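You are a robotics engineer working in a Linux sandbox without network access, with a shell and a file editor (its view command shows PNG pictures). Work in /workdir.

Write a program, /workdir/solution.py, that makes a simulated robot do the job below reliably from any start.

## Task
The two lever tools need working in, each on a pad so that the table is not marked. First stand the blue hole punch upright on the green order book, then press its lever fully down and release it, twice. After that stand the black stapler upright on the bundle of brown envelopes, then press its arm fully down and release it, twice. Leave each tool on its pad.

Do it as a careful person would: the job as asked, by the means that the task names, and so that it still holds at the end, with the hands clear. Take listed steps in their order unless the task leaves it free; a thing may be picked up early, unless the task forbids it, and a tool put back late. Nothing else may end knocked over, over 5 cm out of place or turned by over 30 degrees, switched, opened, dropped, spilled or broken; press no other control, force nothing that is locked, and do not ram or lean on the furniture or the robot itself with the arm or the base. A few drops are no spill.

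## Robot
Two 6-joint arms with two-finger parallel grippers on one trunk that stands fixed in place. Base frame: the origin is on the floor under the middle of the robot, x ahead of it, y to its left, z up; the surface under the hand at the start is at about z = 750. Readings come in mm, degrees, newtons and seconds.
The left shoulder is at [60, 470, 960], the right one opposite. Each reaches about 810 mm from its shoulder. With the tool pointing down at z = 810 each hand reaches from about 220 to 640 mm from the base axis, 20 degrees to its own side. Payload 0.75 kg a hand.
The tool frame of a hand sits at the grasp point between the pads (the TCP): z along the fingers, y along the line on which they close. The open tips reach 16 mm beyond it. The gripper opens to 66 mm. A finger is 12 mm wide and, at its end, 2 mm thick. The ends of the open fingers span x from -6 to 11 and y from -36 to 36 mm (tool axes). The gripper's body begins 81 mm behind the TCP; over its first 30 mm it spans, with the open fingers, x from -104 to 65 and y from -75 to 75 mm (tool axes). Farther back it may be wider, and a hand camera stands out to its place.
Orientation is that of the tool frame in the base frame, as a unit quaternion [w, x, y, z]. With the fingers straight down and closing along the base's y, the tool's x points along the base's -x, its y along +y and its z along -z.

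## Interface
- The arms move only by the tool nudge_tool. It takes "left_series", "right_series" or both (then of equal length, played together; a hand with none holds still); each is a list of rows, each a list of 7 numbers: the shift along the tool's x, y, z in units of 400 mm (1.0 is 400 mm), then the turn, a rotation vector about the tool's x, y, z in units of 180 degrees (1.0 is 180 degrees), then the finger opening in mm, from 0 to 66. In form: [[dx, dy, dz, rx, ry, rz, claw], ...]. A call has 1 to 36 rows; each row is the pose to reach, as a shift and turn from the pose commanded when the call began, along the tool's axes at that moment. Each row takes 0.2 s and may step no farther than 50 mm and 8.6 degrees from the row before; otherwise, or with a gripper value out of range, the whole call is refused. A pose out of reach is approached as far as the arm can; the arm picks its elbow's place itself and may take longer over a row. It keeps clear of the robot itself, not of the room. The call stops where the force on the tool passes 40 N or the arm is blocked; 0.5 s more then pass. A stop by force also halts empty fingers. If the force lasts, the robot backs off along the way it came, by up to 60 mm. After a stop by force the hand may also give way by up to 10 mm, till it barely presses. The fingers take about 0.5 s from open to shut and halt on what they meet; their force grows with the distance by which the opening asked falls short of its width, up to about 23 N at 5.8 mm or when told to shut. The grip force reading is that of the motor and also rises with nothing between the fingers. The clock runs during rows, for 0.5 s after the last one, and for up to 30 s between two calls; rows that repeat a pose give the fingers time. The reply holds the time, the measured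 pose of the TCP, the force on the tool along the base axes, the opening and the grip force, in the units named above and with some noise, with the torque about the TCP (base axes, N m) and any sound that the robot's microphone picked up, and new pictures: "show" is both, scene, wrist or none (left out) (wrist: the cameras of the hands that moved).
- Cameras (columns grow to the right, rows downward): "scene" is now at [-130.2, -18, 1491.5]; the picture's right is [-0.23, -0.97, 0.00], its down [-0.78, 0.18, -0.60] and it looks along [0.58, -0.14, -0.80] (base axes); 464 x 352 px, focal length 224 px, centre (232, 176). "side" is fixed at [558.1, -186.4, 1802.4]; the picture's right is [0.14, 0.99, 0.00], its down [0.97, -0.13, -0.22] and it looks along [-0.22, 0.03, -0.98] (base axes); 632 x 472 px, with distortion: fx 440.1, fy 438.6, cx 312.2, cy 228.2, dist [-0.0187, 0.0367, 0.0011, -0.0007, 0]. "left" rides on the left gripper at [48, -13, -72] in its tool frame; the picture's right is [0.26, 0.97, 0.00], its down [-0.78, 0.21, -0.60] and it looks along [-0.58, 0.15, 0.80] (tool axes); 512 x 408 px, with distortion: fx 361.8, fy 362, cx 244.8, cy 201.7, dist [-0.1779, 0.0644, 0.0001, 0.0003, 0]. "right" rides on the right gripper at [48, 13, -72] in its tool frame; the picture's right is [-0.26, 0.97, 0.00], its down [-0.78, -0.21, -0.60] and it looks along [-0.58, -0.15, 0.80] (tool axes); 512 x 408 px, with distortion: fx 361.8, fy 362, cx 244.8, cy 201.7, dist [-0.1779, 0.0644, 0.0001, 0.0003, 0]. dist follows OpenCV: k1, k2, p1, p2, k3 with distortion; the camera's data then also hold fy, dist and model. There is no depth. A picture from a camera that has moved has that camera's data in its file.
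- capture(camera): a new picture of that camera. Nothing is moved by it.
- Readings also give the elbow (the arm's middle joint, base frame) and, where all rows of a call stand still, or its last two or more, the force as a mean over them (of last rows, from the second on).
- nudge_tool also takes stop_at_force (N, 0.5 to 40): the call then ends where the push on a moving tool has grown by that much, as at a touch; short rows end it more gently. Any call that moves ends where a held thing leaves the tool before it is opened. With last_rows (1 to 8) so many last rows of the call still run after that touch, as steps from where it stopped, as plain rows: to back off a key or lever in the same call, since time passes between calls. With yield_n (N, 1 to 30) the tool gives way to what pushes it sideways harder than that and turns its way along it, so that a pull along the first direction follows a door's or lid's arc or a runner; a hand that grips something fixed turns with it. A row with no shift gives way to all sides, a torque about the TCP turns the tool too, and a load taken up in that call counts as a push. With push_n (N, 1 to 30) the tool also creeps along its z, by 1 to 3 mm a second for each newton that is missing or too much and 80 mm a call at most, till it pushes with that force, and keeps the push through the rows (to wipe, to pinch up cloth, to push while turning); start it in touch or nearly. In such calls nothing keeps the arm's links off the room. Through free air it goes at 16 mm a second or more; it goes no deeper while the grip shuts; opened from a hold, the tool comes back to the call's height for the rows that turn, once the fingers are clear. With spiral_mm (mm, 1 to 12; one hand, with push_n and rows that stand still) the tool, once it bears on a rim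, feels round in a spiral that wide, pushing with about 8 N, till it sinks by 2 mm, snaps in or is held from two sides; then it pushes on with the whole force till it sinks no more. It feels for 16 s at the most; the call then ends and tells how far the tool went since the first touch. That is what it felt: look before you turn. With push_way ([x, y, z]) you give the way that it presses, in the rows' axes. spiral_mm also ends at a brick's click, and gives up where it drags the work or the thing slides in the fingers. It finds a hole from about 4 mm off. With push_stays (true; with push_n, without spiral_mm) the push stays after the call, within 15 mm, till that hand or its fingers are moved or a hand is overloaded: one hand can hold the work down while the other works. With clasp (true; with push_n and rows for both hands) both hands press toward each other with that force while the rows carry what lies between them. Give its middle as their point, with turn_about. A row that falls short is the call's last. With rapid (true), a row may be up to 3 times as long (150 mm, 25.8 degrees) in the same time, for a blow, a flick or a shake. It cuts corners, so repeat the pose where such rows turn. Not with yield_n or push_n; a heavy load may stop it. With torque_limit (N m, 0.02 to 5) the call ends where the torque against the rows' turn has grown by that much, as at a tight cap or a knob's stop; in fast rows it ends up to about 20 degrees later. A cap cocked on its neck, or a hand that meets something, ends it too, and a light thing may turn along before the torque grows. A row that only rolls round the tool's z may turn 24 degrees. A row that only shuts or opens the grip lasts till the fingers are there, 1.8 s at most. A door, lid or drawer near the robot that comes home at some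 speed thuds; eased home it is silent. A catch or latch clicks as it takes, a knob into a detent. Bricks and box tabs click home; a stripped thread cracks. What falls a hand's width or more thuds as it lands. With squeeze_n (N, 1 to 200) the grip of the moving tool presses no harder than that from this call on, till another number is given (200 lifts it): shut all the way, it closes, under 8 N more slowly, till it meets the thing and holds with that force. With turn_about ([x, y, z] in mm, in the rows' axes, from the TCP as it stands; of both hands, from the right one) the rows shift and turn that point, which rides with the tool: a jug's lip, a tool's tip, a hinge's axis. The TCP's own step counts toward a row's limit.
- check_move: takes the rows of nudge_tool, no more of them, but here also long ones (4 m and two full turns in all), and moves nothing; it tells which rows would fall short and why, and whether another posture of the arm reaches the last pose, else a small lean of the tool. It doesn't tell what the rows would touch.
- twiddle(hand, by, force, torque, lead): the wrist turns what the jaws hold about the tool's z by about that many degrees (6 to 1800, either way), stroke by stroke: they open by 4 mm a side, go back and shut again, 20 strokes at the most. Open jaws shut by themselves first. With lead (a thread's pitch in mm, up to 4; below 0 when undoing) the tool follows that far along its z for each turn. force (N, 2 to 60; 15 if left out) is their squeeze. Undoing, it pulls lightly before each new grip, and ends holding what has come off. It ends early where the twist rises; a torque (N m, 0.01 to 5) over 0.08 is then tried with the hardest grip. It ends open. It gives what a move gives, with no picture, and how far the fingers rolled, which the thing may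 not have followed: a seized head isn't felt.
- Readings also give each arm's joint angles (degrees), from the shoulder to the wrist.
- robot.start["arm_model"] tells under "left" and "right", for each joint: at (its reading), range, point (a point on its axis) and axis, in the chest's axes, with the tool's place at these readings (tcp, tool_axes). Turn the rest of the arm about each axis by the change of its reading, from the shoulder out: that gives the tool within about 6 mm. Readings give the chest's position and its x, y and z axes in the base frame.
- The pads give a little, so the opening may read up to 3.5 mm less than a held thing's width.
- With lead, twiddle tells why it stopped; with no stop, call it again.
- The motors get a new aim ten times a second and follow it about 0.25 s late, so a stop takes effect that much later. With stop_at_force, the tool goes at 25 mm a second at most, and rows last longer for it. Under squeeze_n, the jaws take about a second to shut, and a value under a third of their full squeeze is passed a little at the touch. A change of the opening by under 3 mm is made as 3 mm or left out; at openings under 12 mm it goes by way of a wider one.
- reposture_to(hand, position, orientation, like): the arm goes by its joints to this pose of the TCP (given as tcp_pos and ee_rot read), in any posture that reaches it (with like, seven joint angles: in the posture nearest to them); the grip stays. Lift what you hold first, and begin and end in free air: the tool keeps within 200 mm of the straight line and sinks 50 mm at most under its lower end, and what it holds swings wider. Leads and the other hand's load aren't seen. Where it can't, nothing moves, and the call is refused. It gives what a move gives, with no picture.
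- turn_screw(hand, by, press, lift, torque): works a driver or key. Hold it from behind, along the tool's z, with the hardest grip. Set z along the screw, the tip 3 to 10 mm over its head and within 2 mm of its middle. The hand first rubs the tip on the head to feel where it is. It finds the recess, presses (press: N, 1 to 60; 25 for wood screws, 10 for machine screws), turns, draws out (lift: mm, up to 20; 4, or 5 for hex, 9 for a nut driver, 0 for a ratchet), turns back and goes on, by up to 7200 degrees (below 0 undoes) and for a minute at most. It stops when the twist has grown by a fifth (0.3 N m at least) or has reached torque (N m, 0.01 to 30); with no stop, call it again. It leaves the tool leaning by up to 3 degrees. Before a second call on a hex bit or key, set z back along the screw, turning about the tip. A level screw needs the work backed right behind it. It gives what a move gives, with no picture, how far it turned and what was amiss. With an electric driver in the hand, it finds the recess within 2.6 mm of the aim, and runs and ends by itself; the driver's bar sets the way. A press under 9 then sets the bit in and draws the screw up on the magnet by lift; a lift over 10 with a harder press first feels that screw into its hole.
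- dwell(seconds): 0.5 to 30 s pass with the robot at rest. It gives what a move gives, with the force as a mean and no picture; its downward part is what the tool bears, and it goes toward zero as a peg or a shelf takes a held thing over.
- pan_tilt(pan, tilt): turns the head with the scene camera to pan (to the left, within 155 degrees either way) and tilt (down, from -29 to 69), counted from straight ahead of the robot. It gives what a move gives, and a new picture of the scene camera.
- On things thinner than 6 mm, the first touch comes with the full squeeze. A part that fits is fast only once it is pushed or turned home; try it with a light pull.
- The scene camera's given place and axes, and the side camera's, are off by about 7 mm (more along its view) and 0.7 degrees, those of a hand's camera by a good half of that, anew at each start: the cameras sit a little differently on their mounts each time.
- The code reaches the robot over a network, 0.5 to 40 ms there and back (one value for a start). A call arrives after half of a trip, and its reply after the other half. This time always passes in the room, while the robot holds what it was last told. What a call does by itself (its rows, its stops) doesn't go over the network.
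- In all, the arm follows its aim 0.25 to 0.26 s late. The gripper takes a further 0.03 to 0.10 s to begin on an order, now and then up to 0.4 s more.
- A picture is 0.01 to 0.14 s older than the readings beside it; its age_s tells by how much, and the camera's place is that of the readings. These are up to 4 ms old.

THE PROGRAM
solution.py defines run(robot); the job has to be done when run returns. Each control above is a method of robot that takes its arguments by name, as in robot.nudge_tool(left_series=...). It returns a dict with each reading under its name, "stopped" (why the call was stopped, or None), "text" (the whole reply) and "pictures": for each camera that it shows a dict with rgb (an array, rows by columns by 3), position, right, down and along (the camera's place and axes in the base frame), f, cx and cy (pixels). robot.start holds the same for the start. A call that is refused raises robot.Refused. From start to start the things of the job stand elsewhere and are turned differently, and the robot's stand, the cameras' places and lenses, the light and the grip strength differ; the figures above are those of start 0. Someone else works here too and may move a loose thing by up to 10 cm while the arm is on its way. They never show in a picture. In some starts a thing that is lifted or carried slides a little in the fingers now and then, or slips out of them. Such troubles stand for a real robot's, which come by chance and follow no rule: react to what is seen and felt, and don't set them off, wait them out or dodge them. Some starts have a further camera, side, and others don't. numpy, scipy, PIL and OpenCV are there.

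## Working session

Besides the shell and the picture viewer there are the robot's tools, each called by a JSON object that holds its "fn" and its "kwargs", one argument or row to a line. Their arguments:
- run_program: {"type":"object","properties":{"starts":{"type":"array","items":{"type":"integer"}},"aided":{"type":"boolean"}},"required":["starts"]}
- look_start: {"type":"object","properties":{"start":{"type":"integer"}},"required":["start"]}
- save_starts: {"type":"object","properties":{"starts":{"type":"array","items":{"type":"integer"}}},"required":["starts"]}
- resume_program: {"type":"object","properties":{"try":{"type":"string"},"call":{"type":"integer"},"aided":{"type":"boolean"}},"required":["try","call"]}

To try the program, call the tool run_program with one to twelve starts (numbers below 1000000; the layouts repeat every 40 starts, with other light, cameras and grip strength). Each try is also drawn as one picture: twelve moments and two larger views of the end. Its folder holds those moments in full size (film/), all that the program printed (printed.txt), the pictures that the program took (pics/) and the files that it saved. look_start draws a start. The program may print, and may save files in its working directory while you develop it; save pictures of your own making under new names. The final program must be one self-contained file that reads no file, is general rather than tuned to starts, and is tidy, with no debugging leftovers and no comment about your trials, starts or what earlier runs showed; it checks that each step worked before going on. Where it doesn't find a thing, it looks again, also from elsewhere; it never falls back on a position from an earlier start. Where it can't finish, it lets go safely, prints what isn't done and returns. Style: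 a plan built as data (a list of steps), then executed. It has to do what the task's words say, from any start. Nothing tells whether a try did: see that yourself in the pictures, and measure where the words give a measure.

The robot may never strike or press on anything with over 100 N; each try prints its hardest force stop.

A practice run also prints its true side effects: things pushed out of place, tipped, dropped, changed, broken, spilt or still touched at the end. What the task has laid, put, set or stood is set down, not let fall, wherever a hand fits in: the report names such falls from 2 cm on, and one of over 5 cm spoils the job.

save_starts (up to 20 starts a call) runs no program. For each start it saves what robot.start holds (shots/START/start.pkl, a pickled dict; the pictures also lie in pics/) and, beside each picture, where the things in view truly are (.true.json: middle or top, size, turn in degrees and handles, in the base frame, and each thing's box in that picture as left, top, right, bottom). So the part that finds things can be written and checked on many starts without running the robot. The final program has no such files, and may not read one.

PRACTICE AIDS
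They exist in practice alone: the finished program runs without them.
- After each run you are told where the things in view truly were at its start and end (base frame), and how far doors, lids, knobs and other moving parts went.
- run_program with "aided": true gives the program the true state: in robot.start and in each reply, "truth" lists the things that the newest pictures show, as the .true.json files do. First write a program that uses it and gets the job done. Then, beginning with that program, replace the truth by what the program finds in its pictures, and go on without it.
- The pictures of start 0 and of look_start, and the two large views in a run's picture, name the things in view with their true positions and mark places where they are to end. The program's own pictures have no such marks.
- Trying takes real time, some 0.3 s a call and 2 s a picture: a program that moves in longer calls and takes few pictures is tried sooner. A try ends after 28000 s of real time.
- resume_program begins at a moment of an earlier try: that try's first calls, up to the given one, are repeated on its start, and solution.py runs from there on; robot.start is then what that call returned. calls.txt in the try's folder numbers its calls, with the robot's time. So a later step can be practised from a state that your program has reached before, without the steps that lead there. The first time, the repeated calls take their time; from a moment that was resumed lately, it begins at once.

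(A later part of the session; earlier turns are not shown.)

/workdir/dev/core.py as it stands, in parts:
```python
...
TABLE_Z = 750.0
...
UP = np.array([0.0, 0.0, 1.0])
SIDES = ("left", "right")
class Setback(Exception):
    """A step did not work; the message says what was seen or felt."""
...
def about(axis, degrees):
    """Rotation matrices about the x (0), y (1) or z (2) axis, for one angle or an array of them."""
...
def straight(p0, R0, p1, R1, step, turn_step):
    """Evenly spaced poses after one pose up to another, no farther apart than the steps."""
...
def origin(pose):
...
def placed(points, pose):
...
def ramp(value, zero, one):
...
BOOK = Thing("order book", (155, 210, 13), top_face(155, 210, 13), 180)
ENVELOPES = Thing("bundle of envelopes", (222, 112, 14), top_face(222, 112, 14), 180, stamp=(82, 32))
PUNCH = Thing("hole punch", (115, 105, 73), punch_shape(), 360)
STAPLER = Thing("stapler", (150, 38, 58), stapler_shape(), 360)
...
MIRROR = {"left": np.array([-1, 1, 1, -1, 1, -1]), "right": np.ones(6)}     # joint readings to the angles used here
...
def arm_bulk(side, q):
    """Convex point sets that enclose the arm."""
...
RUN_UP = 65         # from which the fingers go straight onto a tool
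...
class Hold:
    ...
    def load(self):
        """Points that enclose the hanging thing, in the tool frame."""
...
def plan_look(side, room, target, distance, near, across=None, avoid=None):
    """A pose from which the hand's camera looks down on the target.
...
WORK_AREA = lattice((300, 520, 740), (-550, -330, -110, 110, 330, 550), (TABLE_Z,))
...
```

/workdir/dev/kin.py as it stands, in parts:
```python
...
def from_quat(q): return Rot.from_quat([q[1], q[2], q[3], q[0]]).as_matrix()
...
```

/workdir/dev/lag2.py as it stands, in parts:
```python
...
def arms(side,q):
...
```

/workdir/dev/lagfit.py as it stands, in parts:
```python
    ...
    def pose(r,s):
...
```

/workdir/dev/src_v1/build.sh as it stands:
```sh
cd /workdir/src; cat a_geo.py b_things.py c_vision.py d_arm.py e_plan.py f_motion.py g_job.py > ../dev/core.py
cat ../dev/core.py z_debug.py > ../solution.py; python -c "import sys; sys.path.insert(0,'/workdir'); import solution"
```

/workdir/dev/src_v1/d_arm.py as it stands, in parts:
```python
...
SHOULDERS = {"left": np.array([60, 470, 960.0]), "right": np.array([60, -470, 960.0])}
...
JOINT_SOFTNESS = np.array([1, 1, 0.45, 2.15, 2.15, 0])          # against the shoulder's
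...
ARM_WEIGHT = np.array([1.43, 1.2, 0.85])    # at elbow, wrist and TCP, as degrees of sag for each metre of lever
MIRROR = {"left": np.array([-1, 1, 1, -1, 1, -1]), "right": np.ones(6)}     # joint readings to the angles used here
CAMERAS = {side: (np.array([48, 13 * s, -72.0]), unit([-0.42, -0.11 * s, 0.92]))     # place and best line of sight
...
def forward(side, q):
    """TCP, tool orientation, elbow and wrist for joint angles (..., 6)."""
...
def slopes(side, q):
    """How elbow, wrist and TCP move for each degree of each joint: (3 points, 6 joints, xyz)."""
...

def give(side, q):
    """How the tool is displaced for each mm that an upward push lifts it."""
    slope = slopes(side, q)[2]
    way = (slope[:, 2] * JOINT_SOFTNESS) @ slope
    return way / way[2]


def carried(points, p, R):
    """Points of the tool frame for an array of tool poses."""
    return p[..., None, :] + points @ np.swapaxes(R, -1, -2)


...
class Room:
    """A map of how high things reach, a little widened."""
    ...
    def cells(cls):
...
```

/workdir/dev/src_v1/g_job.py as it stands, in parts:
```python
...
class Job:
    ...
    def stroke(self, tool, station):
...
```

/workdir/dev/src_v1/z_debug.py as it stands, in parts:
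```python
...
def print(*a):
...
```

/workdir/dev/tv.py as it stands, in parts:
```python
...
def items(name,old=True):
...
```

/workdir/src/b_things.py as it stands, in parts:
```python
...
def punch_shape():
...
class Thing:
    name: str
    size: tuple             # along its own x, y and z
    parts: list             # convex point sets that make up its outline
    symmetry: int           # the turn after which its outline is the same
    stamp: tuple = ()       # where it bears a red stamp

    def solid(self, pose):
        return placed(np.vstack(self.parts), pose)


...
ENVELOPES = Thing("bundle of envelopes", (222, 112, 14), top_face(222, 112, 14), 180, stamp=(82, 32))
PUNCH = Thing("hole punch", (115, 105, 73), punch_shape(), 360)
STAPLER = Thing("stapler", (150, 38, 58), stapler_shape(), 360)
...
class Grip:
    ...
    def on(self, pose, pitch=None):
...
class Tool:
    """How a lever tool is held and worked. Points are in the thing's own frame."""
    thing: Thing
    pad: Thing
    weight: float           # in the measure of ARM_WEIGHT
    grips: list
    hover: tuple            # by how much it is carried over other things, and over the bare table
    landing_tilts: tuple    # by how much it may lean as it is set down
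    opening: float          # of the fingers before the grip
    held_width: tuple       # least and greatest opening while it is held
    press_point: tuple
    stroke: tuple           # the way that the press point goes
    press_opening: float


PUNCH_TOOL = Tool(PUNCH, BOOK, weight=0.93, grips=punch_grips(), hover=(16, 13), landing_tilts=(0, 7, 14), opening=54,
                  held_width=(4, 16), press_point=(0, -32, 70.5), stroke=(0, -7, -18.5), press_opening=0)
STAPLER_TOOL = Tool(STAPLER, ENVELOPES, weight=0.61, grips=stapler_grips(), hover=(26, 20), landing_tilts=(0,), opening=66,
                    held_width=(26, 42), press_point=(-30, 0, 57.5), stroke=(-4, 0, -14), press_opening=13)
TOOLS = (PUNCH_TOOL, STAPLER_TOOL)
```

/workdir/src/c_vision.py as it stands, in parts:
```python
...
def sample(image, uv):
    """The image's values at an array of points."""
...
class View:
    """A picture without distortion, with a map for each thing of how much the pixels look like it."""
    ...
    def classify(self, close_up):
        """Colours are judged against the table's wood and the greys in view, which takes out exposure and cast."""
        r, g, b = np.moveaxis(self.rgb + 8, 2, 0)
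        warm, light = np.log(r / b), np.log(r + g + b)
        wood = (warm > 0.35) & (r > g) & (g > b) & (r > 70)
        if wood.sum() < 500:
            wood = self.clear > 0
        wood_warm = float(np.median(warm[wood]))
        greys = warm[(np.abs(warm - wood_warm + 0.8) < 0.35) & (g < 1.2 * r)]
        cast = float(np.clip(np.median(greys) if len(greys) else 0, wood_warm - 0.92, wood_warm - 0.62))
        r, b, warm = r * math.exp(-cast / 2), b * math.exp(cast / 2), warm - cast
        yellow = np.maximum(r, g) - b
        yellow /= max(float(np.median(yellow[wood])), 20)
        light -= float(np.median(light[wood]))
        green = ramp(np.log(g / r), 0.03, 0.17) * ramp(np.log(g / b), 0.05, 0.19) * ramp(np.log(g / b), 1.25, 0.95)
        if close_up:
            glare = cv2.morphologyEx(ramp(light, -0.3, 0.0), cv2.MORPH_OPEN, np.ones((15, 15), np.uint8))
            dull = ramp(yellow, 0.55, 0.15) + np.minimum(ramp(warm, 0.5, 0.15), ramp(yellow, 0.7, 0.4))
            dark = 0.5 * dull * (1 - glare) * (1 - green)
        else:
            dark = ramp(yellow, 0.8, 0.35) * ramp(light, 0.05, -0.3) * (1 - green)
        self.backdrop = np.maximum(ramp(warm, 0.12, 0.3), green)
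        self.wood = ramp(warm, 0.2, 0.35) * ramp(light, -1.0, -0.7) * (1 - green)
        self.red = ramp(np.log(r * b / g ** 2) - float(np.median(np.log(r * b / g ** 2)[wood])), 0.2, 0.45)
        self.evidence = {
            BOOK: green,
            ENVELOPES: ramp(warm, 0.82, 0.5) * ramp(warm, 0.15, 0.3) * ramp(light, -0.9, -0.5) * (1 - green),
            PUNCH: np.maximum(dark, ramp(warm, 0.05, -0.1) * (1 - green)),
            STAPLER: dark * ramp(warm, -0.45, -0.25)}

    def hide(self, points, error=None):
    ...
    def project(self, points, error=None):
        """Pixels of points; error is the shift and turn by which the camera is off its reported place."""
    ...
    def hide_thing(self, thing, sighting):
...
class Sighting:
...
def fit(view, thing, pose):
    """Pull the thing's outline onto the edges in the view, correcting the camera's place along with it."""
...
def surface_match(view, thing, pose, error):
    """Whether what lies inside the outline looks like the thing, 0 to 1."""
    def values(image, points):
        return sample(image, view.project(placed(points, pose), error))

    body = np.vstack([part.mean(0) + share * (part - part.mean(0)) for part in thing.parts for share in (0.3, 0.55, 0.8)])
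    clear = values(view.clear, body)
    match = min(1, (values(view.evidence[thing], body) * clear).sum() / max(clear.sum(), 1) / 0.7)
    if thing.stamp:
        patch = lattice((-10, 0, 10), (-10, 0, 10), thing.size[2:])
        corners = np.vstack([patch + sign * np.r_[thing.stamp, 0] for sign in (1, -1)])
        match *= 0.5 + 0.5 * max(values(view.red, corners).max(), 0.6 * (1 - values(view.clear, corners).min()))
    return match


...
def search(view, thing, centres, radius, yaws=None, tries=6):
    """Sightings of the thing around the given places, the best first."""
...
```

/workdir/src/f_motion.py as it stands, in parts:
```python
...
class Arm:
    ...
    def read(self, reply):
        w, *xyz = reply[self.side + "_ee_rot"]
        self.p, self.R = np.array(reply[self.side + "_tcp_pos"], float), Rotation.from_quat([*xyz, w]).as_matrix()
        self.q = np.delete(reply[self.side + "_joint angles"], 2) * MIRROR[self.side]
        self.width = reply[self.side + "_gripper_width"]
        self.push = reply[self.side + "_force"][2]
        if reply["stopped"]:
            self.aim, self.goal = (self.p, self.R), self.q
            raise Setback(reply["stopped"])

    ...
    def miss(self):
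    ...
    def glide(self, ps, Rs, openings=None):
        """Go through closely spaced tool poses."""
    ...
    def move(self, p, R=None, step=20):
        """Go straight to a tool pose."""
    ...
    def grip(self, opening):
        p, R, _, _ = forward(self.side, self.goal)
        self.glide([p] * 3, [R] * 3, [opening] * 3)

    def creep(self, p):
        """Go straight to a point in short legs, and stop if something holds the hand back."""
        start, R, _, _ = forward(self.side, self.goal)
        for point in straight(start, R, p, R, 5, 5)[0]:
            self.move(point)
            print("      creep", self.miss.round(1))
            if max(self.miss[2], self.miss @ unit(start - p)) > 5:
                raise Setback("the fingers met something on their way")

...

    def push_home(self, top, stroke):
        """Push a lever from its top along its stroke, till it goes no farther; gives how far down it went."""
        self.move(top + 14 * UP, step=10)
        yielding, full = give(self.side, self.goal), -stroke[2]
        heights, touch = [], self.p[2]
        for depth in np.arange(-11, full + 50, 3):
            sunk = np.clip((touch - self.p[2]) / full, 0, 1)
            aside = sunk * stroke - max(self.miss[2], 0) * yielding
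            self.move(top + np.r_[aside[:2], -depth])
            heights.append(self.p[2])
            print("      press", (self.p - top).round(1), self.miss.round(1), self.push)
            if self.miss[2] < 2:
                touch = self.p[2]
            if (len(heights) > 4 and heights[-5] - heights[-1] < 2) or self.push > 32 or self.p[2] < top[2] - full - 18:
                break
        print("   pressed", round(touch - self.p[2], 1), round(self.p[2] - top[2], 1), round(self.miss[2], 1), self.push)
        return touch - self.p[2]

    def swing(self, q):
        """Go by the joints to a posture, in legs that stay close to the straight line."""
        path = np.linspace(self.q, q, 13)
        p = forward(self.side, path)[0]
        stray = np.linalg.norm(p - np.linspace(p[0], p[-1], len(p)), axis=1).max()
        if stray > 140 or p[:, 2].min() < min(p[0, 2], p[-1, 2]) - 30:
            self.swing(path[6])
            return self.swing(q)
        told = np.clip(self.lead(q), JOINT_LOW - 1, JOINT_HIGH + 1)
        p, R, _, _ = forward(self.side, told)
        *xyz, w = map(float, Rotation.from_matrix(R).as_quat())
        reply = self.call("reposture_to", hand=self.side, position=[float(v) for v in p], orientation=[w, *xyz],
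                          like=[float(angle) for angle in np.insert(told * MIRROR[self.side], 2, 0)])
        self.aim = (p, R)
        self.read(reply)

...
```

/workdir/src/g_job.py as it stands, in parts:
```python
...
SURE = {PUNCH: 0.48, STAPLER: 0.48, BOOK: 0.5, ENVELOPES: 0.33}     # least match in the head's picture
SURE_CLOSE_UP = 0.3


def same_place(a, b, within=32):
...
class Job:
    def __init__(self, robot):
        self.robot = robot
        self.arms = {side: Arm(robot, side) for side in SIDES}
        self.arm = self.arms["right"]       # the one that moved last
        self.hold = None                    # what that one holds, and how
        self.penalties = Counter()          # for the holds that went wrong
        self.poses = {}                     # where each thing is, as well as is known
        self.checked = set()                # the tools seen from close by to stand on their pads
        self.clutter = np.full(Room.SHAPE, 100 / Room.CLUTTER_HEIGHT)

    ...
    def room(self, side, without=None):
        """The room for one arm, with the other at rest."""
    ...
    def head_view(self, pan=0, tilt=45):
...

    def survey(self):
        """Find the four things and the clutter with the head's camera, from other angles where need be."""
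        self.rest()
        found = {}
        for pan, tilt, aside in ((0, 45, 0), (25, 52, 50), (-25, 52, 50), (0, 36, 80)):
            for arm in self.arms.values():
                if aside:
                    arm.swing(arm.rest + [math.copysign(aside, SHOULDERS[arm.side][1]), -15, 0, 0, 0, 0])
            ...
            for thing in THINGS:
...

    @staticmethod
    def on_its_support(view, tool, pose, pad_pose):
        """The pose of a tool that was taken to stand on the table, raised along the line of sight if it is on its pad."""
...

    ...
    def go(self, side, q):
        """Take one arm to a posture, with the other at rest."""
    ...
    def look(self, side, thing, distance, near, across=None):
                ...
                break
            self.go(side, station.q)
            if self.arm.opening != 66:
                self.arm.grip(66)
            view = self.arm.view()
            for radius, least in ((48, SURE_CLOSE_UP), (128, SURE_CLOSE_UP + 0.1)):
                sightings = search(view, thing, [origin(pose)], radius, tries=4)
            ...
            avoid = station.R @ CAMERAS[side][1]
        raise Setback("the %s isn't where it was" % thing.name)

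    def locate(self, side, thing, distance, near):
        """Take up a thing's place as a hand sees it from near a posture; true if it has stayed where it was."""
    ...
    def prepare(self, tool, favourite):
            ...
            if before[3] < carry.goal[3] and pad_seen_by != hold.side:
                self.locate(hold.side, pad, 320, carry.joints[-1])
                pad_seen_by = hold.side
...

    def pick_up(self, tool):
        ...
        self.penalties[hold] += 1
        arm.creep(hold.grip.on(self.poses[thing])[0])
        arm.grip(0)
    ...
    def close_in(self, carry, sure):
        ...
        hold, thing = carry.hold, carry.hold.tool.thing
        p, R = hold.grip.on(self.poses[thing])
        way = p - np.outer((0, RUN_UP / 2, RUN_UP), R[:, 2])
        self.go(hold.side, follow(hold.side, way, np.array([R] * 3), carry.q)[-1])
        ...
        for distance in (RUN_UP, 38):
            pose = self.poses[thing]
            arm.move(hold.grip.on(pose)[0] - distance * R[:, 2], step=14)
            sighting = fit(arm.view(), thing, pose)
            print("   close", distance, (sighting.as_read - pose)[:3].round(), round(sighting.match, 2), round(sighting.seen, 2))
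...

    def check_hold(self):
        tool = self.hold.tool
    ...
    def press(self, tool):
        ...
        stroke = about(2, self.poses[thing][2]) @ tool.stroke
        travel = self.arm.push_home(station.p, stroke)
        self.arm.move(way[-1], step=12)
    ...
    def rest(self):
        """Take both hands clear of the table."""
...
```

```bash
cd /workdir/dev; cat > allviews.py <<'E'
from tv import *
def views(*prefixes):
  for d in sorted(sum([glob.glob(f'../runs/{a}*') for a in prefixes],[])):
    L=pickle.load(open(d+'/log.pkl','rb')); last=None
    for i,(n,kw,r) in enumerate(L):
        if isinstance(r,str): continue
        if 'clock' in r: last=r
        if i and r.get('pictures') and r.get('truth'):
            cam=list(r['pictures'])[0]; T={t['name']:t for t in r['truth']}
            yield d[8:],i,cam,last,r['pictures'][cam],T
def mkview(cam,last,pic):
    if cam=='scene':
        v=View(pic)
        for s in SIDES:
            for solid in arm_bulk(s,np.delete(last[s+'_joint angles'],2)*MIRROR[s]): v.hide(solid)
        return v
    return View(pic,(np.array(last[cam+'_tcp_pos']),from_quat(last[cam+'_ee_rot'])),last[cam+'_gripper_width'])
ZC={PUNCH:19,STAPLER:16,BOOK:6,ENVELOPES:7}
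def truepose(T,th):
    t=T[th.name]; z=t['centre'][2]-ZC[th]
    return np.array([*t['centre'][:2],t['yaw'],750. if z<756 else 750.+(13 if th is PUNCH else 14)])
E
python - <<'E'
from allviews import *
out={'scene':[],'hand':[],'top':[]}
for d,i,cam,last,pic,T in views('008','011'):
    if 'hole punch' not in T: continue
    t=T['hole punch']; v=mkview(cam,last,pic); pose=truepose(T,PUNCH)
    if t['tilt']<3 and t['centre'][2]>785: continue
    if 3<=t['tilt']<60: continue
    if cam!='scene' and np.linalg.norm(v.eye-origin(pose))<170: continue
    s=fit(v,PUNCH,pose) if t['tilt']<3 else search(v,PUNCH,[origin(pose)],48)[0]
    if s.seen<.6 or s.match<.3: continue
    r,g,b=np.moveaxis(v.rgb+8,2,0); warm=np.log(r/b); wood=(warm>.35)&(r>g)&(g>b)&(r>70); ww=np.median(warm[wood])
    greys = warm[(np.abs(warm - ww + 0.8) < 0.35) & (g < 1.2 * r)]; cast = float(np.clip(np.median(greys) if len(greys) else 0, ww - 0.92, ww - 0.62))
    P=np.array([[x,y,z] for x in (-35,0,35) for y,z in ((16,51),(-4,61.5),(-24,68),(-38,72))])
    val=sample(warm-cast,v.project(placed(P,s.pose),s.error))
    out['top' if t['tilt']>3 else 'scene' if cam=='scene' else 'hand'].append((round(float(np.median(val)),2),round(float(np.percentile(val,75)),2),round(s.match,2)))
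for k,v in out.items(): print(k,len(v),sorted(v)[::-1][:8],sorted(v)[:3])
L=list(views('011_start17'))[0]; v=mkview(*L[2:5]); print(fit(v,STAPLER,truepose(L[5],STAPLER))); print([(s.pose.round(),round(s.match,2)) for s in search(v,STAPLER,WORK_AREA,112)])
E
```

```text
scene 51 [(-0.4, -0.24, np.float64(0.72)), (-0.41, -0.24, np.float64(0.71)), (-0.41, -0.26, np.float64(0.72)), (-0.46, -0.38, np.float64(0.53)), (-0.47, -0.38, np.float64(0.63)), (-0.48, -0.39, np.float64(0.6)), (-0.48, -0.39, np.float64(0.6)), (-0.48, -0.39, np.float64(0.6))] [(-0.71, -0.66, np.float64(0.76)), (-0.69, -0.69, np.float64(0.75)), (-0.69, -0.63, np.float64(0.78))]
hand 92 [(-0.17, -0.14, np.float64(0.6)), (-0.19, 0.03, np.float64(0.77)), (-0.22, -0.09, np.float64(0.67)), (-0.32, 0.01, np.float64(0.38)), (-0.39, -0.28, np.float64(0.75)), (-0.4, -0.32, np.float64(0.61)), (-0.42, -0.3, np.float64(0.81)), (-0.44, -0.35, np.float64(0.72))] [(-0.79, -0.78, np.float64(0.91)), (-0.78, -0.75, np.float64(0.81)), (-0.76, -0.74, np.float64(0.69))]
top 30 [(0.27, 0.31, np.float64(0.41)), (0.22, 0.25, np.float64(0.43)), (0.21, 0.29, np.float64(0.53)), (0.2, 0.24, np.float64(0.7)), (0.19, 0.21, np.float64(0.68)), (0.18, 0.24, np.float64(0.4)), (0.18, 0.21, np.float64(0.73)), (0.18, 0.19, np.float64(0.64))] [(-0.01, 0.41, np.float64(0.37)), (0.0, 0.01, np.float64(0.72)), (0.02, 0.03, np.float64(0.57))]
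Sighting(pose=array([230.9, 383.8, 169.1, 750. ]), match=np.float64(0.6861559618373584), seen=np.float64(0.509090909090909), error=array([ 0. ,  0. , -0.1,  0. ,  0. , -0. ]))
[(array([253., -12., -44., 750.]), np.float64(0.61)), (array([250.,  -8., 132., 750.]), np.float64(0.61)), (array([250.,  -8., 132., 750.]), np.float64(0.61)), (array([698.,  24., -40., 750.]), np.float64(0.39)), (array([856., -58., -44., 750.]), np.float64(0.38)), (array([697.,  26., 134., 750.]), np.float64(0.31)), (array([ 803.,   33., -129.,  750.]), np.float64(0.11))]
```

```bash
cd /workdir/src; python - <<'E'
p='c_vision.py'; s=open(p).read()
s=s.replace('''        self.red = ramp(''','''        self.blue = ramp(warm, 0.02, -0.15)
        self.red = ramp(''')
s=s.replace('''    if thing.stamp:
''','''    if thing.blue_top:
        clear = values(view.clear, thing.blue_top) > 0
        match *= np.median(values(view.blue, thing.blue_top)[clear]) if clear.sum() > 2 else 0.7
    if thing.stamp:
''')
open(p,'w').write(s)
p='b_things.py'; s=open(p).read()
s=s.replace('''    stamp: tuple = ()       # where it bears a red stamp
''','''    stamp: tuple = ()       # where it bears a red stamp
    blue_top: tuple = ()    # points that look blue while it stands upright
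''')
s=s.replace('''punch_shape(), 360)''','''punch_shape(), 360,
              blue_top=tuple((x, y, z) for x in (-35, 0, 35) for y, z in ((16, 51), (-4, 61.5), (-24, 68), (-38, 72))))''')
s=s.replace('''    press_opening: float
''','''    press_opening: float
    press_force: float      # N; safely more than its spring takes
''')
s=s.replace("stroke=(0, -7, -18.5), press_opening=0)","stroke=(0, -7, -18.5), press_opening=0, press_force=18)")
s=s.replace("stroke=(-4, 0, -14), press_opening=13)","stroke=(-4, 0, -14), press_opening=13, press_force=12)")
open(p,'w').write(s)

p='d_arm.py'; s=open(p).read()
a=s.index('def give'); b=s.index('def carried')
s=s[:a]+'''def give(side, q):
    """How the tool is displaced by each newton that pushes it up."""
    slope = slopes(side, q)[2]
    return np.degrees(slope[:, 2]) / 1000 * NEWTON * JOINT_SOFTNESS @ slope


'''+s[b:]
s=s.replace("MIRROR = {","NEWTON = 0.21                               # in the same measure\nMIRROR = {")
open(p,'w').write(s)

p='f_motion.py'; s=open(p).read()
a=s.index('    def push_home'); b=s.index('    def swing')
s=s[:a]+'''    def push_home(self, top, stroke, force):
        """Push a lever from its top along its stroke till it stays put under the force; gives how far down it went."""
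        self.move(top + 14 * UP, step=10)
        yielding, full = give(self.side, self.goal), -stroke[2]
        touch, push, record = self.p[2], 0, []
        for depth in np.arange(-11, full + 120, 3):
            aside = np.clip((touch - self.p[2]) / full, 0, 1) * stroke - max(push, 0) * yielding
            self.move(top + np.r_[aside[:2], -depth])
            push, height = self.miss[2] / yielding[2], self.p[2]
            print("      press", (self.p - top).round(1), self.miss.round(1), self.push, round(push, 1), round(self.force))
            record.append((push, height))
            if self.miss[2] < 2:
                touch = height
            stays = push > force and all(was - height < 1.5 for less, was in record if less > push - 5)
            if stays or push > 1.5 * force or self.force > 35 or height < top[2] - full - 18:
                break
        print("   pressed", round(touch - self.p[2], 1), round(self.p[2] - top[2], 1), round(push, 1), self.push, round(self.force))
        return touch - self.p[2]

'''+s[b:]
s=s.replace('''        self.push = reply[self.side + "_force"][2]
''','''        self.push = reply[self.side + "_force"][2]
        self.force = np.linalg.norm(reply[self.side + "_force"])
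''')
open(p,'w').write(s)

p='g_job.py'; s=open(p).read()
s=s.replace("travel = self.arm.push_home(station.p, stroke)","travel = self.arm.push_home(station.p, stroke, tool.press_force)")
s=s.replace('''SURE_CLOSE_UP = 0.3
''','''SURE_CLOSE_UP = {PUNCH: 0.42, STAPLER: 0.4, BOOK: 0.4, ENVELOPES: 0.3}
''')
s=s.replace("((48, SURE_CLOSE_UP), (128, SURE_CLOSE_UP + 0.1))","((48, SURE_CLOSE_UP[thing] + 0.1), (128, SURE_CLOSE_UP[thing]))")
s=s.replace('''        self.checked = set()   ''','''        self.refuted = []                   # things, with places where a close look didn't find them
        self.checked = set()   ''')
s=s.replace('''        raise Setback("the %s isn't where it was" % thing.name)''','''        self.refuted.append((thing, pose))
        raise Setback("the %s isn't where it was" % thing.name)''')
a=s.index('    def survey(self)'); b=s.index('    @staticmethod')
s=s[:a]+'''    def overviews(self):
        """Pictures of the table from more and more places, and whether each is the plain one from the head."""
        self.rest()
        yield self.head_view(), True
        for arm in self.arms.values():
            arm.swing(arm.rest + [math.copysign(60, SHOULDERS[arm.side][1]), -15, 0, 0, 0, 0])
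        for pan, tilt in ((25, 52), (-25, 52), (0, 36)):
            yield self.head_view(pan, tilt), False
        for (side, arm), x, y in itertools.product(self.arms.items(), (330, 560), (420, 140)):
            spot = np.array([x, math.copysign(y, SHOULDERS[side][1]), TABLE_Z])
            station = plan_look(side, self.room(side), spot, 380, arm.rest)
            if station.cost < np.inf:
                self.go(side, station.q)
                yield arm.view(), False

    def survey(self):
        """Find the four things and the clutter."""
        self.poses = dict(self.poses)
        found = {}
        for view, plain in self.overviews():
            for thing in (thing for thing in THINGS if thing not in found):
                def trust(sighting):
                    return sighting.match - 0.2 * sum(other is thing and math.dist(sighting.pose[:2], place[:2]) < 45
                                                      for other, place in self.refuted)

                best = max(search(view, thing, WORK_AREA, 112, tries=12), key=trust)
                print("   survey", thing.name, best.pose.round(), round(best.match, 2), round(best.seen, 2))
                if best.match > SURE[thing] and trust(best) > SURE[thing] - 0.25:
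                    found[thing] = best.pose, view
                    view.hide_thing(thing, best)
            if plain:
                uv = view.project(Room.cells())
                other = (sample(view.wood, uv) < 0.5) & (sample(view.clear, uv) > 0)
                self.clutter = cv2.morphologyEx(other.astype(np.uint8), cv2.MORPH_OPEN, np.ones((4, 4), np.uint8))
            self.poses.update((thing, pose) for thing, (pose, _) in found.items())
            if len(found) == len(THINGS):
                break
        self.poses = {thing: pose for thing, (pose, _) in found.items()}
        for tool in TOOLS:
            if tool.thing in found and tool.pad in found:
                self.poses[tool.thing] = self.on_its_support(tool, *found[tool.thing], self.poses[tool.pad])
        self.checked.clear()

'''+s[b:]
s=s.replace("        self.poses = dict(self.poses)\n","")
s=s.replace("def on_its_support(view, tool, pose, pad_pose):","def on_its_support(tool, pose, view, pad_pose):")
s=s.replace("self.locate(hold.side, pad, 320, carry.joints[-1])","self.locate(hold.side, pad, 260, carry.joints[-1])")
s=s.replace('''            if self.arm.opening != 66:
                self.arm.grip(66)
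            view = self.arm.view()''','''            view = self.arm.view()''')
s=s.replace('''            self.go(side, station.q)
            view = self.arm.view()''','''            self.go(side, station.q)
            self.arm.grip(66)
            view = self.arm.view()''')
s=s.replace('''                self.go(side, station.q)
                yield arm.view(), False''','''                self.go(side, station.q)
                arm.grip(66)
                yield arm.view(), False''')
a=s.index('        arm = self.arm\n        arm.grip(hold.tool.opening)'); b=s.index('    def check_hold')
s=s[:a]+'''        self.arm.grip(hold.tool.opening)
        self.arm.creep(p - 42 * R[:, 2], step=8)
        sighting = fit(self.arm.view(), thing, pose)
        print("   close", 42, (sighting.as_read - pose)[:3].round(), round(sighting.match, 2), round(sighting.seen, 2))
        if sighting.match > 0.55 * np.clip(sighting.seen, 0.25, 0.6) and same_place(sighting.as_read, pose, 20):
            sideways = about(2, pose[2] + hold.grip.heading)[:2, 1]
            self.poses[thing] = pose + np.r_[0.7 * sideways * (sideways @ (sighting.as_read - pose)[:2]), 0, 0]
            return True
        if not sure:
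            self.arm.move(way[-1])
        return sure

'''+s[b:]
s=s.replace('''        p, R = hold.grip.on(self.poses[thing])
        way = p - np.outer((0, RUN_UP / 2''','''        pose = self.poses[thing]
        p, R = hold.grip.on(pose)
        way = p - np.outer((0, RUN_UP / 2''')
s=s.replace("arm.creep(hold.grip.on(self.poses[thing])[0])","arm.creep(hold.grip.on(self.poses[thing])[0], step=5)")
open(p,'w').write(s)
p='f_motion.py'; s=open(p).read()
s=s.replace("def creep(self, p):","def creep(self, p, step):").replace("straight(start, R, p, R, 5, 5)[0]","straight(start, R, p, R, step, 5)[0]")
s=s.replace('''        p, R, _, _ = forward(self.side, self.goal)
        self.glide([p] * 3, [R] * 3, [opening] * 3)''','''        if opening != self.opening:
            p, R, _, _ = forward(self.side, self.goal)
            self.glide([p] * 3, [R] * 3, [opening] * 3)''')
open(p,'w').write(s)
E
sh build.sh; grep -h "creep" ../runs/011*/debug.txt | python -c "
import sys,re,numpy as np
A=np.array([[float(x) for x in re.findall(r'-?\d+\.?\d*',l)] for l in sys.stdin]); print(len(A),A.min(0),A.max(0),A.std(0))"
cat > ../dev/brief.sh <<'E'
# usage: brief.sh runprefix start [maxlines]
grep -v -E '^      (down|creep|press)|^   (carried|lifted)' /workdir/runs/$1_start$2/debug.txt | sed -E 's/^   //; s/ \| (orde|bund) [^|]*//g; s/ +/ /g; s/\. / /g; s/\.\]/]/g; s/\[0\.[0-9]+, [^]]*\]//; s/PIC call/P/' | cut -c1-150 | sed -n "${3:-1},${4:-200}p"
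E
```

```text
88 [-2.7 -1.7 -1.9] [1.9 1.6 2. ] [0.75406611 0.66506307 0.87669258]
```

{"fn": "run_program", "kwargs": {
  "starts": [17,1,2,3,4,5,6,7,8,9,11,13],
  "aided": true
}}

```text
start 17: the program ran to its end; ended at 307 s after 232 calls; force stops 0; side effects: none; picture: runs/012_start17/film.png
truly, at the start (base frame, mm): hole punch middle [455.0, 151.0, 769.0], turned 97.0 degrees; order book middle [660.0, 332.0, 756.0], turned 150.0 degrees; hole punch lever middle [466.0, 153.0, 808.0], turned to -0.0 degrees (shut 0.0, open 16.0); stapler middle [246.0, 387.0, 766.0], turned 169.0 degrees; bundle of envelopes middle [406.0, 496.0, 757.0], turned 54.0 degrees; stapler arm middle [245.0, 387.0, 791.0], turned to -0.0 degrees (shut 0.0, open 9.0); owl pouch middle [315.0, 687.0, 759.0], its own corners [[180.0, 665.0, 759.0], [278.0, 558.0, 769.0], [318.0, 564.0, 750.0], [446.0, 814.0, 762.0]], 97% lying open; toothbrush middle [534.0, 611.0, 758.0], turned 115.0 degrees; tag cord middle [557.0, 618.0, 751.0]; tag cord middle [587.0, 492.0, 753.0]; tag cord middle [587.0, 475.0, 751.0]; tag cord middle [590.0, 573.0, 758.0]; tag cord middle [600.0, 505.0, 754.0]; tag cord middle [602.0, 505.0, 752.0]; tag cord middle [604.0, 522.0, 755.0]
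truly, at the end (base frame, mm): hole punch middle [668.0, 328.0, 782.0], turned -117.0 degrees; order book middle [662.0, 332.0, 756.0], turned 150.0 degrees; hole punch lever middle [659.0, 333.0, 821.0], turned to -0.0 degrees (shut 0.0, open 16.0); stapler middle [410.0, 497.0, 780.0], turned -127.0 degrees; bundle of envelopes middle [406.0, 497.0, 757.0], turned 54.0 degrees; stapler arm middle [410.0, 496.0, 805.0], turned to -0.0 degrees (shut 0.0, open 9.0); owl pouch middle [315.0, 687.0, 759.0], its own corners [[180.0, 665.0, 759.0], [278.0, 558.0, 769.0], [318.0, 564.0, 750.0], [446.0, 814.0, 762.0]], 97% lying open; toothbrush middle [534.0, 611.0, 758.0], turned 115.0 degrees; tag cord middle [587.0, 492.0, 753.0]; tag cord middle [587.0, 475.0, 751.0]; tag cord middle [557.0, 618.0, 751.0]; tag cord middle [590.0, 573.0, 758.0]; tag cord middle [596.0, 533.0, 752.0]
truly, parts that move: hole punch lever turns from 0 (shut) to 16 (open) degrees: -0 at the start, -0 to 16 on the way, -0 at the end; stapler arm turns from 0 (shut) to 9 (open) degrees: -0 at the start, -0 to 9 on the way, -0 at the end
setback (stand the hole punch on the order book): stopped in row 7 (left hand): the held thing left the tool; the commanded pose is now the measured one
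setback (press the hole punch a first time): the hole punch has moved on its pad

start 1: the program ran to its end; ended at 323 s after 265 calls; force stops 0; side effects: none; picture: runs/012_start1/film.png
truly, at the start (base frame, mm): hole punch middle [284.0, -199.0, 769.0], turned 144.0 degrees; order book middle [616.0, -172.0, 756.0], turned 80.0 degrees; hole punch lever middle [290.0, -191.0, 808.0], turned to -0.0 degrees (shut 0.0, open 16.0); stapler middle [455.0, 76.0, 766.0], turned 79.0 degrees; bundle of envelopes middle [602.0, 127.0, 757.0], turned -110.0 degrees; stapler arm middle [455.0, 77.0, 791.0], turned to -0.0 degrees (shut 0.0, open 9.0)
truly, at the end (base frame, mm): hole punch middle [618.0, -162.0, 782.0], turned -98.0 degrees; order book middle [617.0, -171.0, 756.0], turned 80.0 degrees; hole punch lever middle [608.0, -161.0, 821.0], turned to -0.0 degrees (shut 0.0, open 16.0); stapler middle [609.0, 132.0, 780.0], turned 99.0 degrees; bundle of envelopes middle [602.0, 127.0, 757.0], turned -110.0 degrees; stapler arm middle [608.0, 133.0, 805.0], turned to -0.0 degrees (shut 0.0, open 9.0)
truly, parts that move: hole punch lever turns from 0 (shut) to 16 (open) degrees: -0 at the start, -0 to 16 on the way, -0 at the end; stapler arm turns from 0 (shut) to 9 (open) degrees: -0 at the start, -0 to 9 on the way, -0 at the end

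start 2: the program ran to its end; ended at 386 s after 310 calls; force stops 0; side effects: none; picture: runs/012_start2/film.png
truly, at the start (base frame, mm): hole punch middle [421.0, -212.0, 769.0], turned -25.0 degrees; order book middle [647.0, -204.0, 756.0], turned 176.0 degrees; hole punch lever middle [417.0, -222.0, 808.0], turned to -0.0 degrees (shut 0.0, open 16.0); stapler middle [381.0, 222.0, 766.0], turned -72.0 degrees; bundle of envelopes middle [570.0, 44.0, 757.0], turned 75.0 degrees; stapler arm middle [381.0, 221.0, 791.0], turned to -0.0 degrees (shut 0.0, open 9.0)
truly, at the end (base frame, mm): hole punch middle [664.0, -195.0, 782.0], turned -91.0 degrees; order book middle [649.0, -203.0, 756.0], turned 176.0 degrees; hole punch lever middle [654.0, -195.0, 821.0], turned to -0.0 degrees (shut 0.0, open 16.0); stapler middle [568.0, 46.0, 780.0], turned -91.0 degrees; bundle of envelopes middle [573.0, 41.0, 757.0], turned 76.0 degrees; stapler arm middle [567.0, 45.0, 805.0], turned to -0.0 degrees (shut 0.0, open 9.0)
truly, parts that move: hole punch lever turns from 0 (shut) to 16 (open) degrees: -0 at the start, -0 to 16 on the way, -0 at the end; stapler arm turns from 0 (shut) to 9 (open) degrees: -0 at the start, -0 to 9 on the way, -0 at the end

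start 3: the program ran to its end; ended at 312 s after 254 calls; force stops 0; side effects: none; picture: runs/012_start3/film.png
truly, at the start (base frame, mm): hole punch middle [473.0, -166.0, 769.0], turned -14.0 degrees; order book middle [676.0, -178.0, 756.0], turned -81.0 degrees; hole punch lever middle [470.0, -176.0, 808.0], turned to -0.0 degrees (shut 0.0, open 16.0); stapler middle [430.0, 253.0, 766.0], turned 152.0 degrees; bundle of envelopes middle [558.0, 78.0, 757.0], turned -24.0 degrees; stapler arm middle [429.0, 254.0, 791.0], turned to -0.0 degrees (shut 0.0, open 9.0)
truly, at the end (base frame, mm): hole punch middle [683.0, -185.0, 782.0], turned -82.0 degrees; order book middle [676.0, -178.0, 756.0], turned -81.0 degrees; hole punch lever middle [672.0, -186.0, 821.0], turned to -0.0 degrees (shut 0.0, open 16.0); stapler middle [554.0, 75.0, 780.0], turned 156.0 degrees; bundle of envelopes middle [558.0, 77.0, 757.0], turned -24.0 degrees; stapler arm middle [553.0, 75.0, 805.0], turned to -0.0 degrees (shut 0.0, open 9.0)
truly, parts that move: hole punch lever turns from 0 (shut) to 16 (open) degrees: -0 at the start, -0 to 16 on the way, -0 at the end; stapler arm turns from 0 (shut) to 9 (open) degrees: -0 at the start, -0 to 9 on the way, -0 at the end
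setback (stand the stapler on the envelopes): can't see the bundle of envelopes under the stapler

start 4: the program ran to its end; ended at 251 s after 215 calls; force stops 0; side effects: none; picture: runs/012_start4/film.png
truly, at the start (base frame, mm): hole punch middle [330.0, -301.0, 769.0], turned 38.0 degrees; order book middle [471.0, -81.0, 756.0], turned 3.0 degrees; hole punch lever middle [336.0, -309.0, 808.0], turned to -0.0 degrees (shut 0.0, open 16.0); stapler middle [370.0, 261.0, 766.0], turned -97.0 degrees; bundle of envelopes middle [531.0, 174.0, 757.0], turned 75.0 degrees; stapler arm middle [370.0, 260.0, 791.0], turned to -0.0 degrees (shut 0.0, open 9.0)
truly, at the end (base frame, mm): hole punch middle [476.0, -87.0, 782.0], turned 4.0 degrees; order book middle [472.0, -80.0, 756.0], turned 3.0 degrees; hole punch lever middle [477.0, -97.0, 821.0], turned to -0.0 degrees (shut 0.0, open 16.0); stapler middle [539.0, 177.0, 780.0], turned -106.0 degrees; bundle of envelopes middle [533.0, 172.0, 757.0], turned 75.0 degrees; stapler arm middle [539.0, 176.0, 805.0], turned to -0.0 degrees (shut 0.0, open 9.0)
truly, parts that move: hole punch lever turns from 0 (shut) to 16 (open) degrees: -0 at the start, -0 to 16 on the way, -0 at the end; stapler arm turns from 0 (shut) to 9 (open) degrees: -0 at the start, -0 to 9 on the way, -0 at the end

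start 5: the program ran to its end; ended at 286 s after 231 calls; force stops 0; side effects: none; picture: runs/012_start5/film.png
truly, at the start (base frame, mm): hole punch middle [325.0, -350.0, 769.0], turned 8.0 degrees; order book middle [639.0, -282.0, 756.0], turned 87.0 degrees; hole punch lever middle [326.0, -360.0, 808.0], turned to -0.0 degrees (shut 0.0, open 16.0); stapler middle [282.0, -52.0, 766.0], turned 91.0 degrees; bundle of envelopes middle [553.0, 25.0, 757.0], turned 67.0 degrees; stapler arm middle [282.0, -51.0, 791.0], turned to -0.0 degrees (shut 0.0, open 9.0)
truly, at the end (base frame, mm): hole punch middle [641.0, -269.0, 782.0], turned -90.0 degrees; order book middle [640.0, -282.0, 756.0], turned 87.0 degrees; hole punch lever middle [630.0, -269.0, 821.0], turned to -0.0 degrees (shut 0.0, open 16.0); stapler middle [562.0, 24.0, 780.0], turned 65.0 degrees; bundle of envelopes middle [555.0, 27.0, 757.0], turned 66.0 degrees; stapler arm middle [562.0, 25.0, 805.0], turned to -0.0 degrees (shut 0.0, open 9.0)
truly, parts that move: hole punch lever turns from 0 (shut) to 16 (open) degrees: -0 at the start, -0 to 16 on the way, -0 at the end; stapler arm turns from 0 (shut) to 9 (open) degrees: -0 at the start, -0 to 9 on the way, -0 at the end

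start 6: the program ran to its end; ended at 399 s after 311 calls; force stops 0; side effects: none; picture: runs/012_start6/film.png
truly, at the start (base frame, mm): hole punch middle [324.0, -231.0, 769.0], turned -16.0 degrees; order book middle [558.0, -199.0, 756.0], turned -27.0 degrees; hole punch lever middle [321.0, -241.0, 808.0], turned to -0.0 degrees (shut 0.0, open 16.0); stapler middle [270.0, 19.0, 766.0], turned -85.0 degrees; bundle of envelopes middle [539.0, 45.0, 757.0], turned 152.0 degrees; stapler arm middle [270.0, 18.0, 791.0], turned to -0.0 degrees (shut 0.0, open 9.0); wave pouch middle [622.0, -430.0, 759.0], its own corners [[505.0, -360.0, 762.0], [509.0, -506.0, 766.0], [552.0, -527.0, 762.0], [806.0, -417.0, 762.0]], 96% lying open
truly, at the end (base frame, mm): hole punch middle [566.0, -201.0, 782.0], turned -117.0 degrees; order book middle [559.0, -199.0, 756.0], turned -27.0 degrees; hole punch lever middle [557.0, -196.0, 821.0], turned to -0.0 degrees (shut 0.0, open 16.0); stapler middle [546.0, 38.0, 780.0], turned -28.0 degrees; bundle of envelopes middle [542.0, 43.0, 757.0], turned 152.0 degrees; stapler arm middle [547.0, 38.0, 805.0], turned to -0.0 degrees (shut 0.0, open 9.0)
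truly, parts that move: hole punch lever turns from 0 (shut) to 16 (open) degrees: -0 at the start, -0 to 16 on the way, -0 at the end; stapler arm turns from 0 (shut) to 9 (open) degrees: -0 at the start, -0 to 9 on the way, -0 at the end
setback (stand the stapler on the envelopes): the stapler isn't where it was

start 7: the program ran to its end; ended at 345 s after 292 calls; force stops 0; side effects: none; picture: runs/012_start7/film.png
truly, at the start (base frame, mm): hole punch middle [322.0, -226.0, 769.0], turned 112.0 degrees; order book middle [605.0, -211.0, 756.0], turned 164.0 degrees; hole punch lever middle [332.0, -222.0, 808.0], turned to -0.0 degrees (shut 0.0, open 16.0); stapler middle [396.0, 159.0, 766.0], turned -114.0 degrees; bundle of envelopes middle [583.0, 82.0, 757.0], turned -96.0 degrees; stapler arm middle [395.0, 158.0, 791.0], turned to -0.0 degrees (shut 0.0, open 9.0)
truly, at the end (base frame, mm): hole punch middle [601.0, -215.0, 782.0], turned -101.0 degrees; order book middle [606.0, -211.0, 756.0], turned 164.0 degrees; hole punch lever middle [590.0, -213.0, 821.0], turned to -0.0 degrees (shut 0.0, open 16.0); stapler middle [589.0, 75.0, 780.0], turned -74.0 degrees; bundle of envelopes middle [585.0, 80.0, 757.0], turned -96.0 degrees; stapler arm middle [590.0, 73.0, 805.0], turned to -0.0 degrees (shut 0.0, open 9.0)
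truly, parts that move: hole punch lever turns from 0 (shut) to 16 (open) degrees: -0 at the start, -0 to 16 on the way, -0 at the end; stapler arm turns from 0 (shut) to 9 (open) degrees: -0 at the start, -0 to 9 on the way, -0 at the end

start 8: the program ran to its end; ended at 273 s after 224 calls; force stops 0; side effects: none; picture: runs/012_start8/film.png
truly, at the start (base frame, mm): hole punch middle [369.0, -114.0, 769.0], turned -166.0 degrees; order book middle [579.0, -224.0, 756.0], turned -102.0 degrees; hole punch lever middle [367.0, -104.0, 808.0], turned to -0.0 degrees (shut 0.0, open 16.0); stapler middle [380.0, 221.0, 766.0], turned -103.0 degrees; bundle of envelopes middle [577.0, -2.0, 757.0], turned 6.0 degrees; stapler arm middle [380.0, 220.0, 791.0], turned to -0.0 degrees (shut 0.0, open 9.0)
truly, at the end (base frame, mm): hole punch middle [593.0, -225.0, 782.0], turned -97.0 degrees; order book middle [580.0, -224.0, 756.0], turned -102.0 degrees; hole punch lever middle [583.0, -224.0, 821.0], turned to -0.0 degrees (shut 0.0, open 16.0); stapler middle [561.0, -5.0, 780.0], turned 161.0 degrees; bundle of envelopes middle [576.0, -2.0, 757.0], turned 6.0 degrees; stapler arm middle [559.0, -5.0, 805.0], turned to -0.0 degrees (shut 0.0, open 9.0)
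truly, parts that move: hole punch lever turns from 0 (shut) to 16 (open) degrees: -0 at the start, -0 to 16 on the way, -0 at the end; stapler arm turns from 0 (shut) to 9 (open) degrees: -0 at the start, -0 to 9 on the way, -0 at the end

start 9: the program ran to its end; ended at 502 s after 384 calls; force stops 1, the hardest at 40 N; side effects: none; picture: runs/012_start9/film.png
truly, at the start (base frame, mm): hole punch middle [414.0, -353.0, 769.0], turned -165.0 degrees; order book middle [687.0, -240.0, 756.0], turned 92.0 degrees; hole punch lever middle [411.0, -343.0, 808.0], turned to -0.0 degrees (shut 0.0, open 16.0); stapler middle [334.0, 187.0, 766.0], turned 12.0 degrees; bundle of envelopes middle [565.0, -63.0, 757.0], turned -1.0 degrees; stapler arm middle [335.0, 187.0, 791.0], turned to -0.0 degrees (shut 0.0, open 9.0)
truly, at the end (base frame, mm): hole punch middle [670.0, -221.0, 782.0], turned -85.0 degrees; order book middle [688.0, -240.0, 756.0], turned 92.0 degrees; hole punch lever middle [659.0, -222.0, 821.0], turned to -0.0 degrees (shut 0.0, open 16.0); stapler middle [561.0, -58.0, 780.0], turned -173.0 degrees; bundle of envelopes middle [565.0, -63.0, 757.0], turned -1.0 degrees; stapler arm middle [559.0, -58.0, 805.0], turned to -0.0 degrees (shut 0.0, open 9.0)
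truly, parts that move: hole punch lever turns from 0 (shut) to 16 (open) degrees: -0 at the start, -0 to 16 on the way, -0 at the end; stapler arm turns from 0 (shut) to 9 (open) degrees: -0 at the start, -0 to 9 on the way, -0 at the end
setback (stand the hole punch on the order book): stopped in row 4 (right hand): the force on the tool passed its limit at 40 N (the readings are from after the stop); the commanded pose is now the me
setback (stand the hole punch on the order book): the hole punch has moved on its pad

start 11: the program ran to its end; ended at 325 s after 282 calls; force stops 0; side effects: none; picture: runs/012_start11/film.png
truly, at the start (base frame, mm): hole punch middle [383.0, -268.0, 769.0], turned 15.0 degrees; order book middle [624.0, -93.0, 756.0], turned 149.0 degrees; hole punch lever middle [386.0, -278.0, 808.0], turned to -0.0 degrees (shut 0.0, open 16.0); stapler middle [399.0, 136.0, 766.0], turned -51.0 degrees; bundle of envelopes middle [620.0, 183.0, 757.0], turned -172.0 degrees; stapler arm middle [400.0, 135.0, 791.0], turned to -0.0 degrees (shut 0.0, open 9.0)
truly, at the end (base frame, mm): hole punch middle [621.0, -87.0, 782.0], turned -39.0 degrees; order book middle [624.0, -93.0, 756.0], turned 149.0 degrees; hole punch lever middle [615.0, -95.0, 821.0], turned to -0.0 degrees (shut 0.0, open 16.0); stapler middle [621.0, 181.0, 780.0], turned -8.0 degrees; bundle of envelopes middle [623.0, 181.0, 757.0], turned -172.0 degrees; stapler arm middle [622.0, 181.0, 805.0], turned to -0.0 degrees (shut 0.0, open 9.0)
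truly, parts that move: hole punch lever turns from 0 (shut) to 16 (open) degrees: -0 at the start, -0 to 16 on the way, -0 at the end; stapler arm turns from 0 (shut) to 9 (open) degrees: -0 at the start, -0 to 9 on the way, -0 at the end

start 13: the program ran to its end; ended at 261 s after 210 calls; force stops 0; side effects: none; picture: runs/012_start13/film.png
truly, at the start (base frame, mm): hole punch middle [289.0, -214.0, 769.0], turned -83.0 degrees; order book middle [554.0, -146.0, 756.0], turned 96.0 degrees; hole punch lever middle [279.0, -215.0, 808.0], turned to -0.0 degrees (shut 0.0, open 16.0); stapler middle [317.0, 283.0, 766.0], turned -89.0 degrees; bundle of envelopes middle [490.0, 133.0, 757.0], turned 18.0 degrees; stapler arm middle [317.0, 282.0, 791.0], turned to -0.0 degrees (shut 0.0, open 9.0)
truly, at the end (base frame, mm): hole punch middle [567.0, -135.0, 782.0], turned -86.0 degrees; order book middle [555.0, -145.0, 756.0], turned 96.0 degrees; hole punch lever middle [556.0, -136.0, 821.0], turned to -0.0 degrees (shut 0.0, open 16.0); stapler middle [479.0, 130.0, 780.0], turned -159.0 degrees; bundle of envelopes middle [490.0, 133.0, 757.0], turned 18.0 degrees; stapler arm middle [478.0, 129.0, 805.0], turned to -0.0 degrees (shut 0.0, open 9.0)
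truly, parts that move: hole punch lever turns from 0 (shut) to 16 (open) degrees: -0 at the start, -0 to 16 on the way, -0 at the end; stapler arm turns from 0 (shut) to 9 (open) degrees: -0 at the start, -0 to 9 on the way, -0 at the end
setback (press the stapler a first time): the stapler has moved on its pad
```

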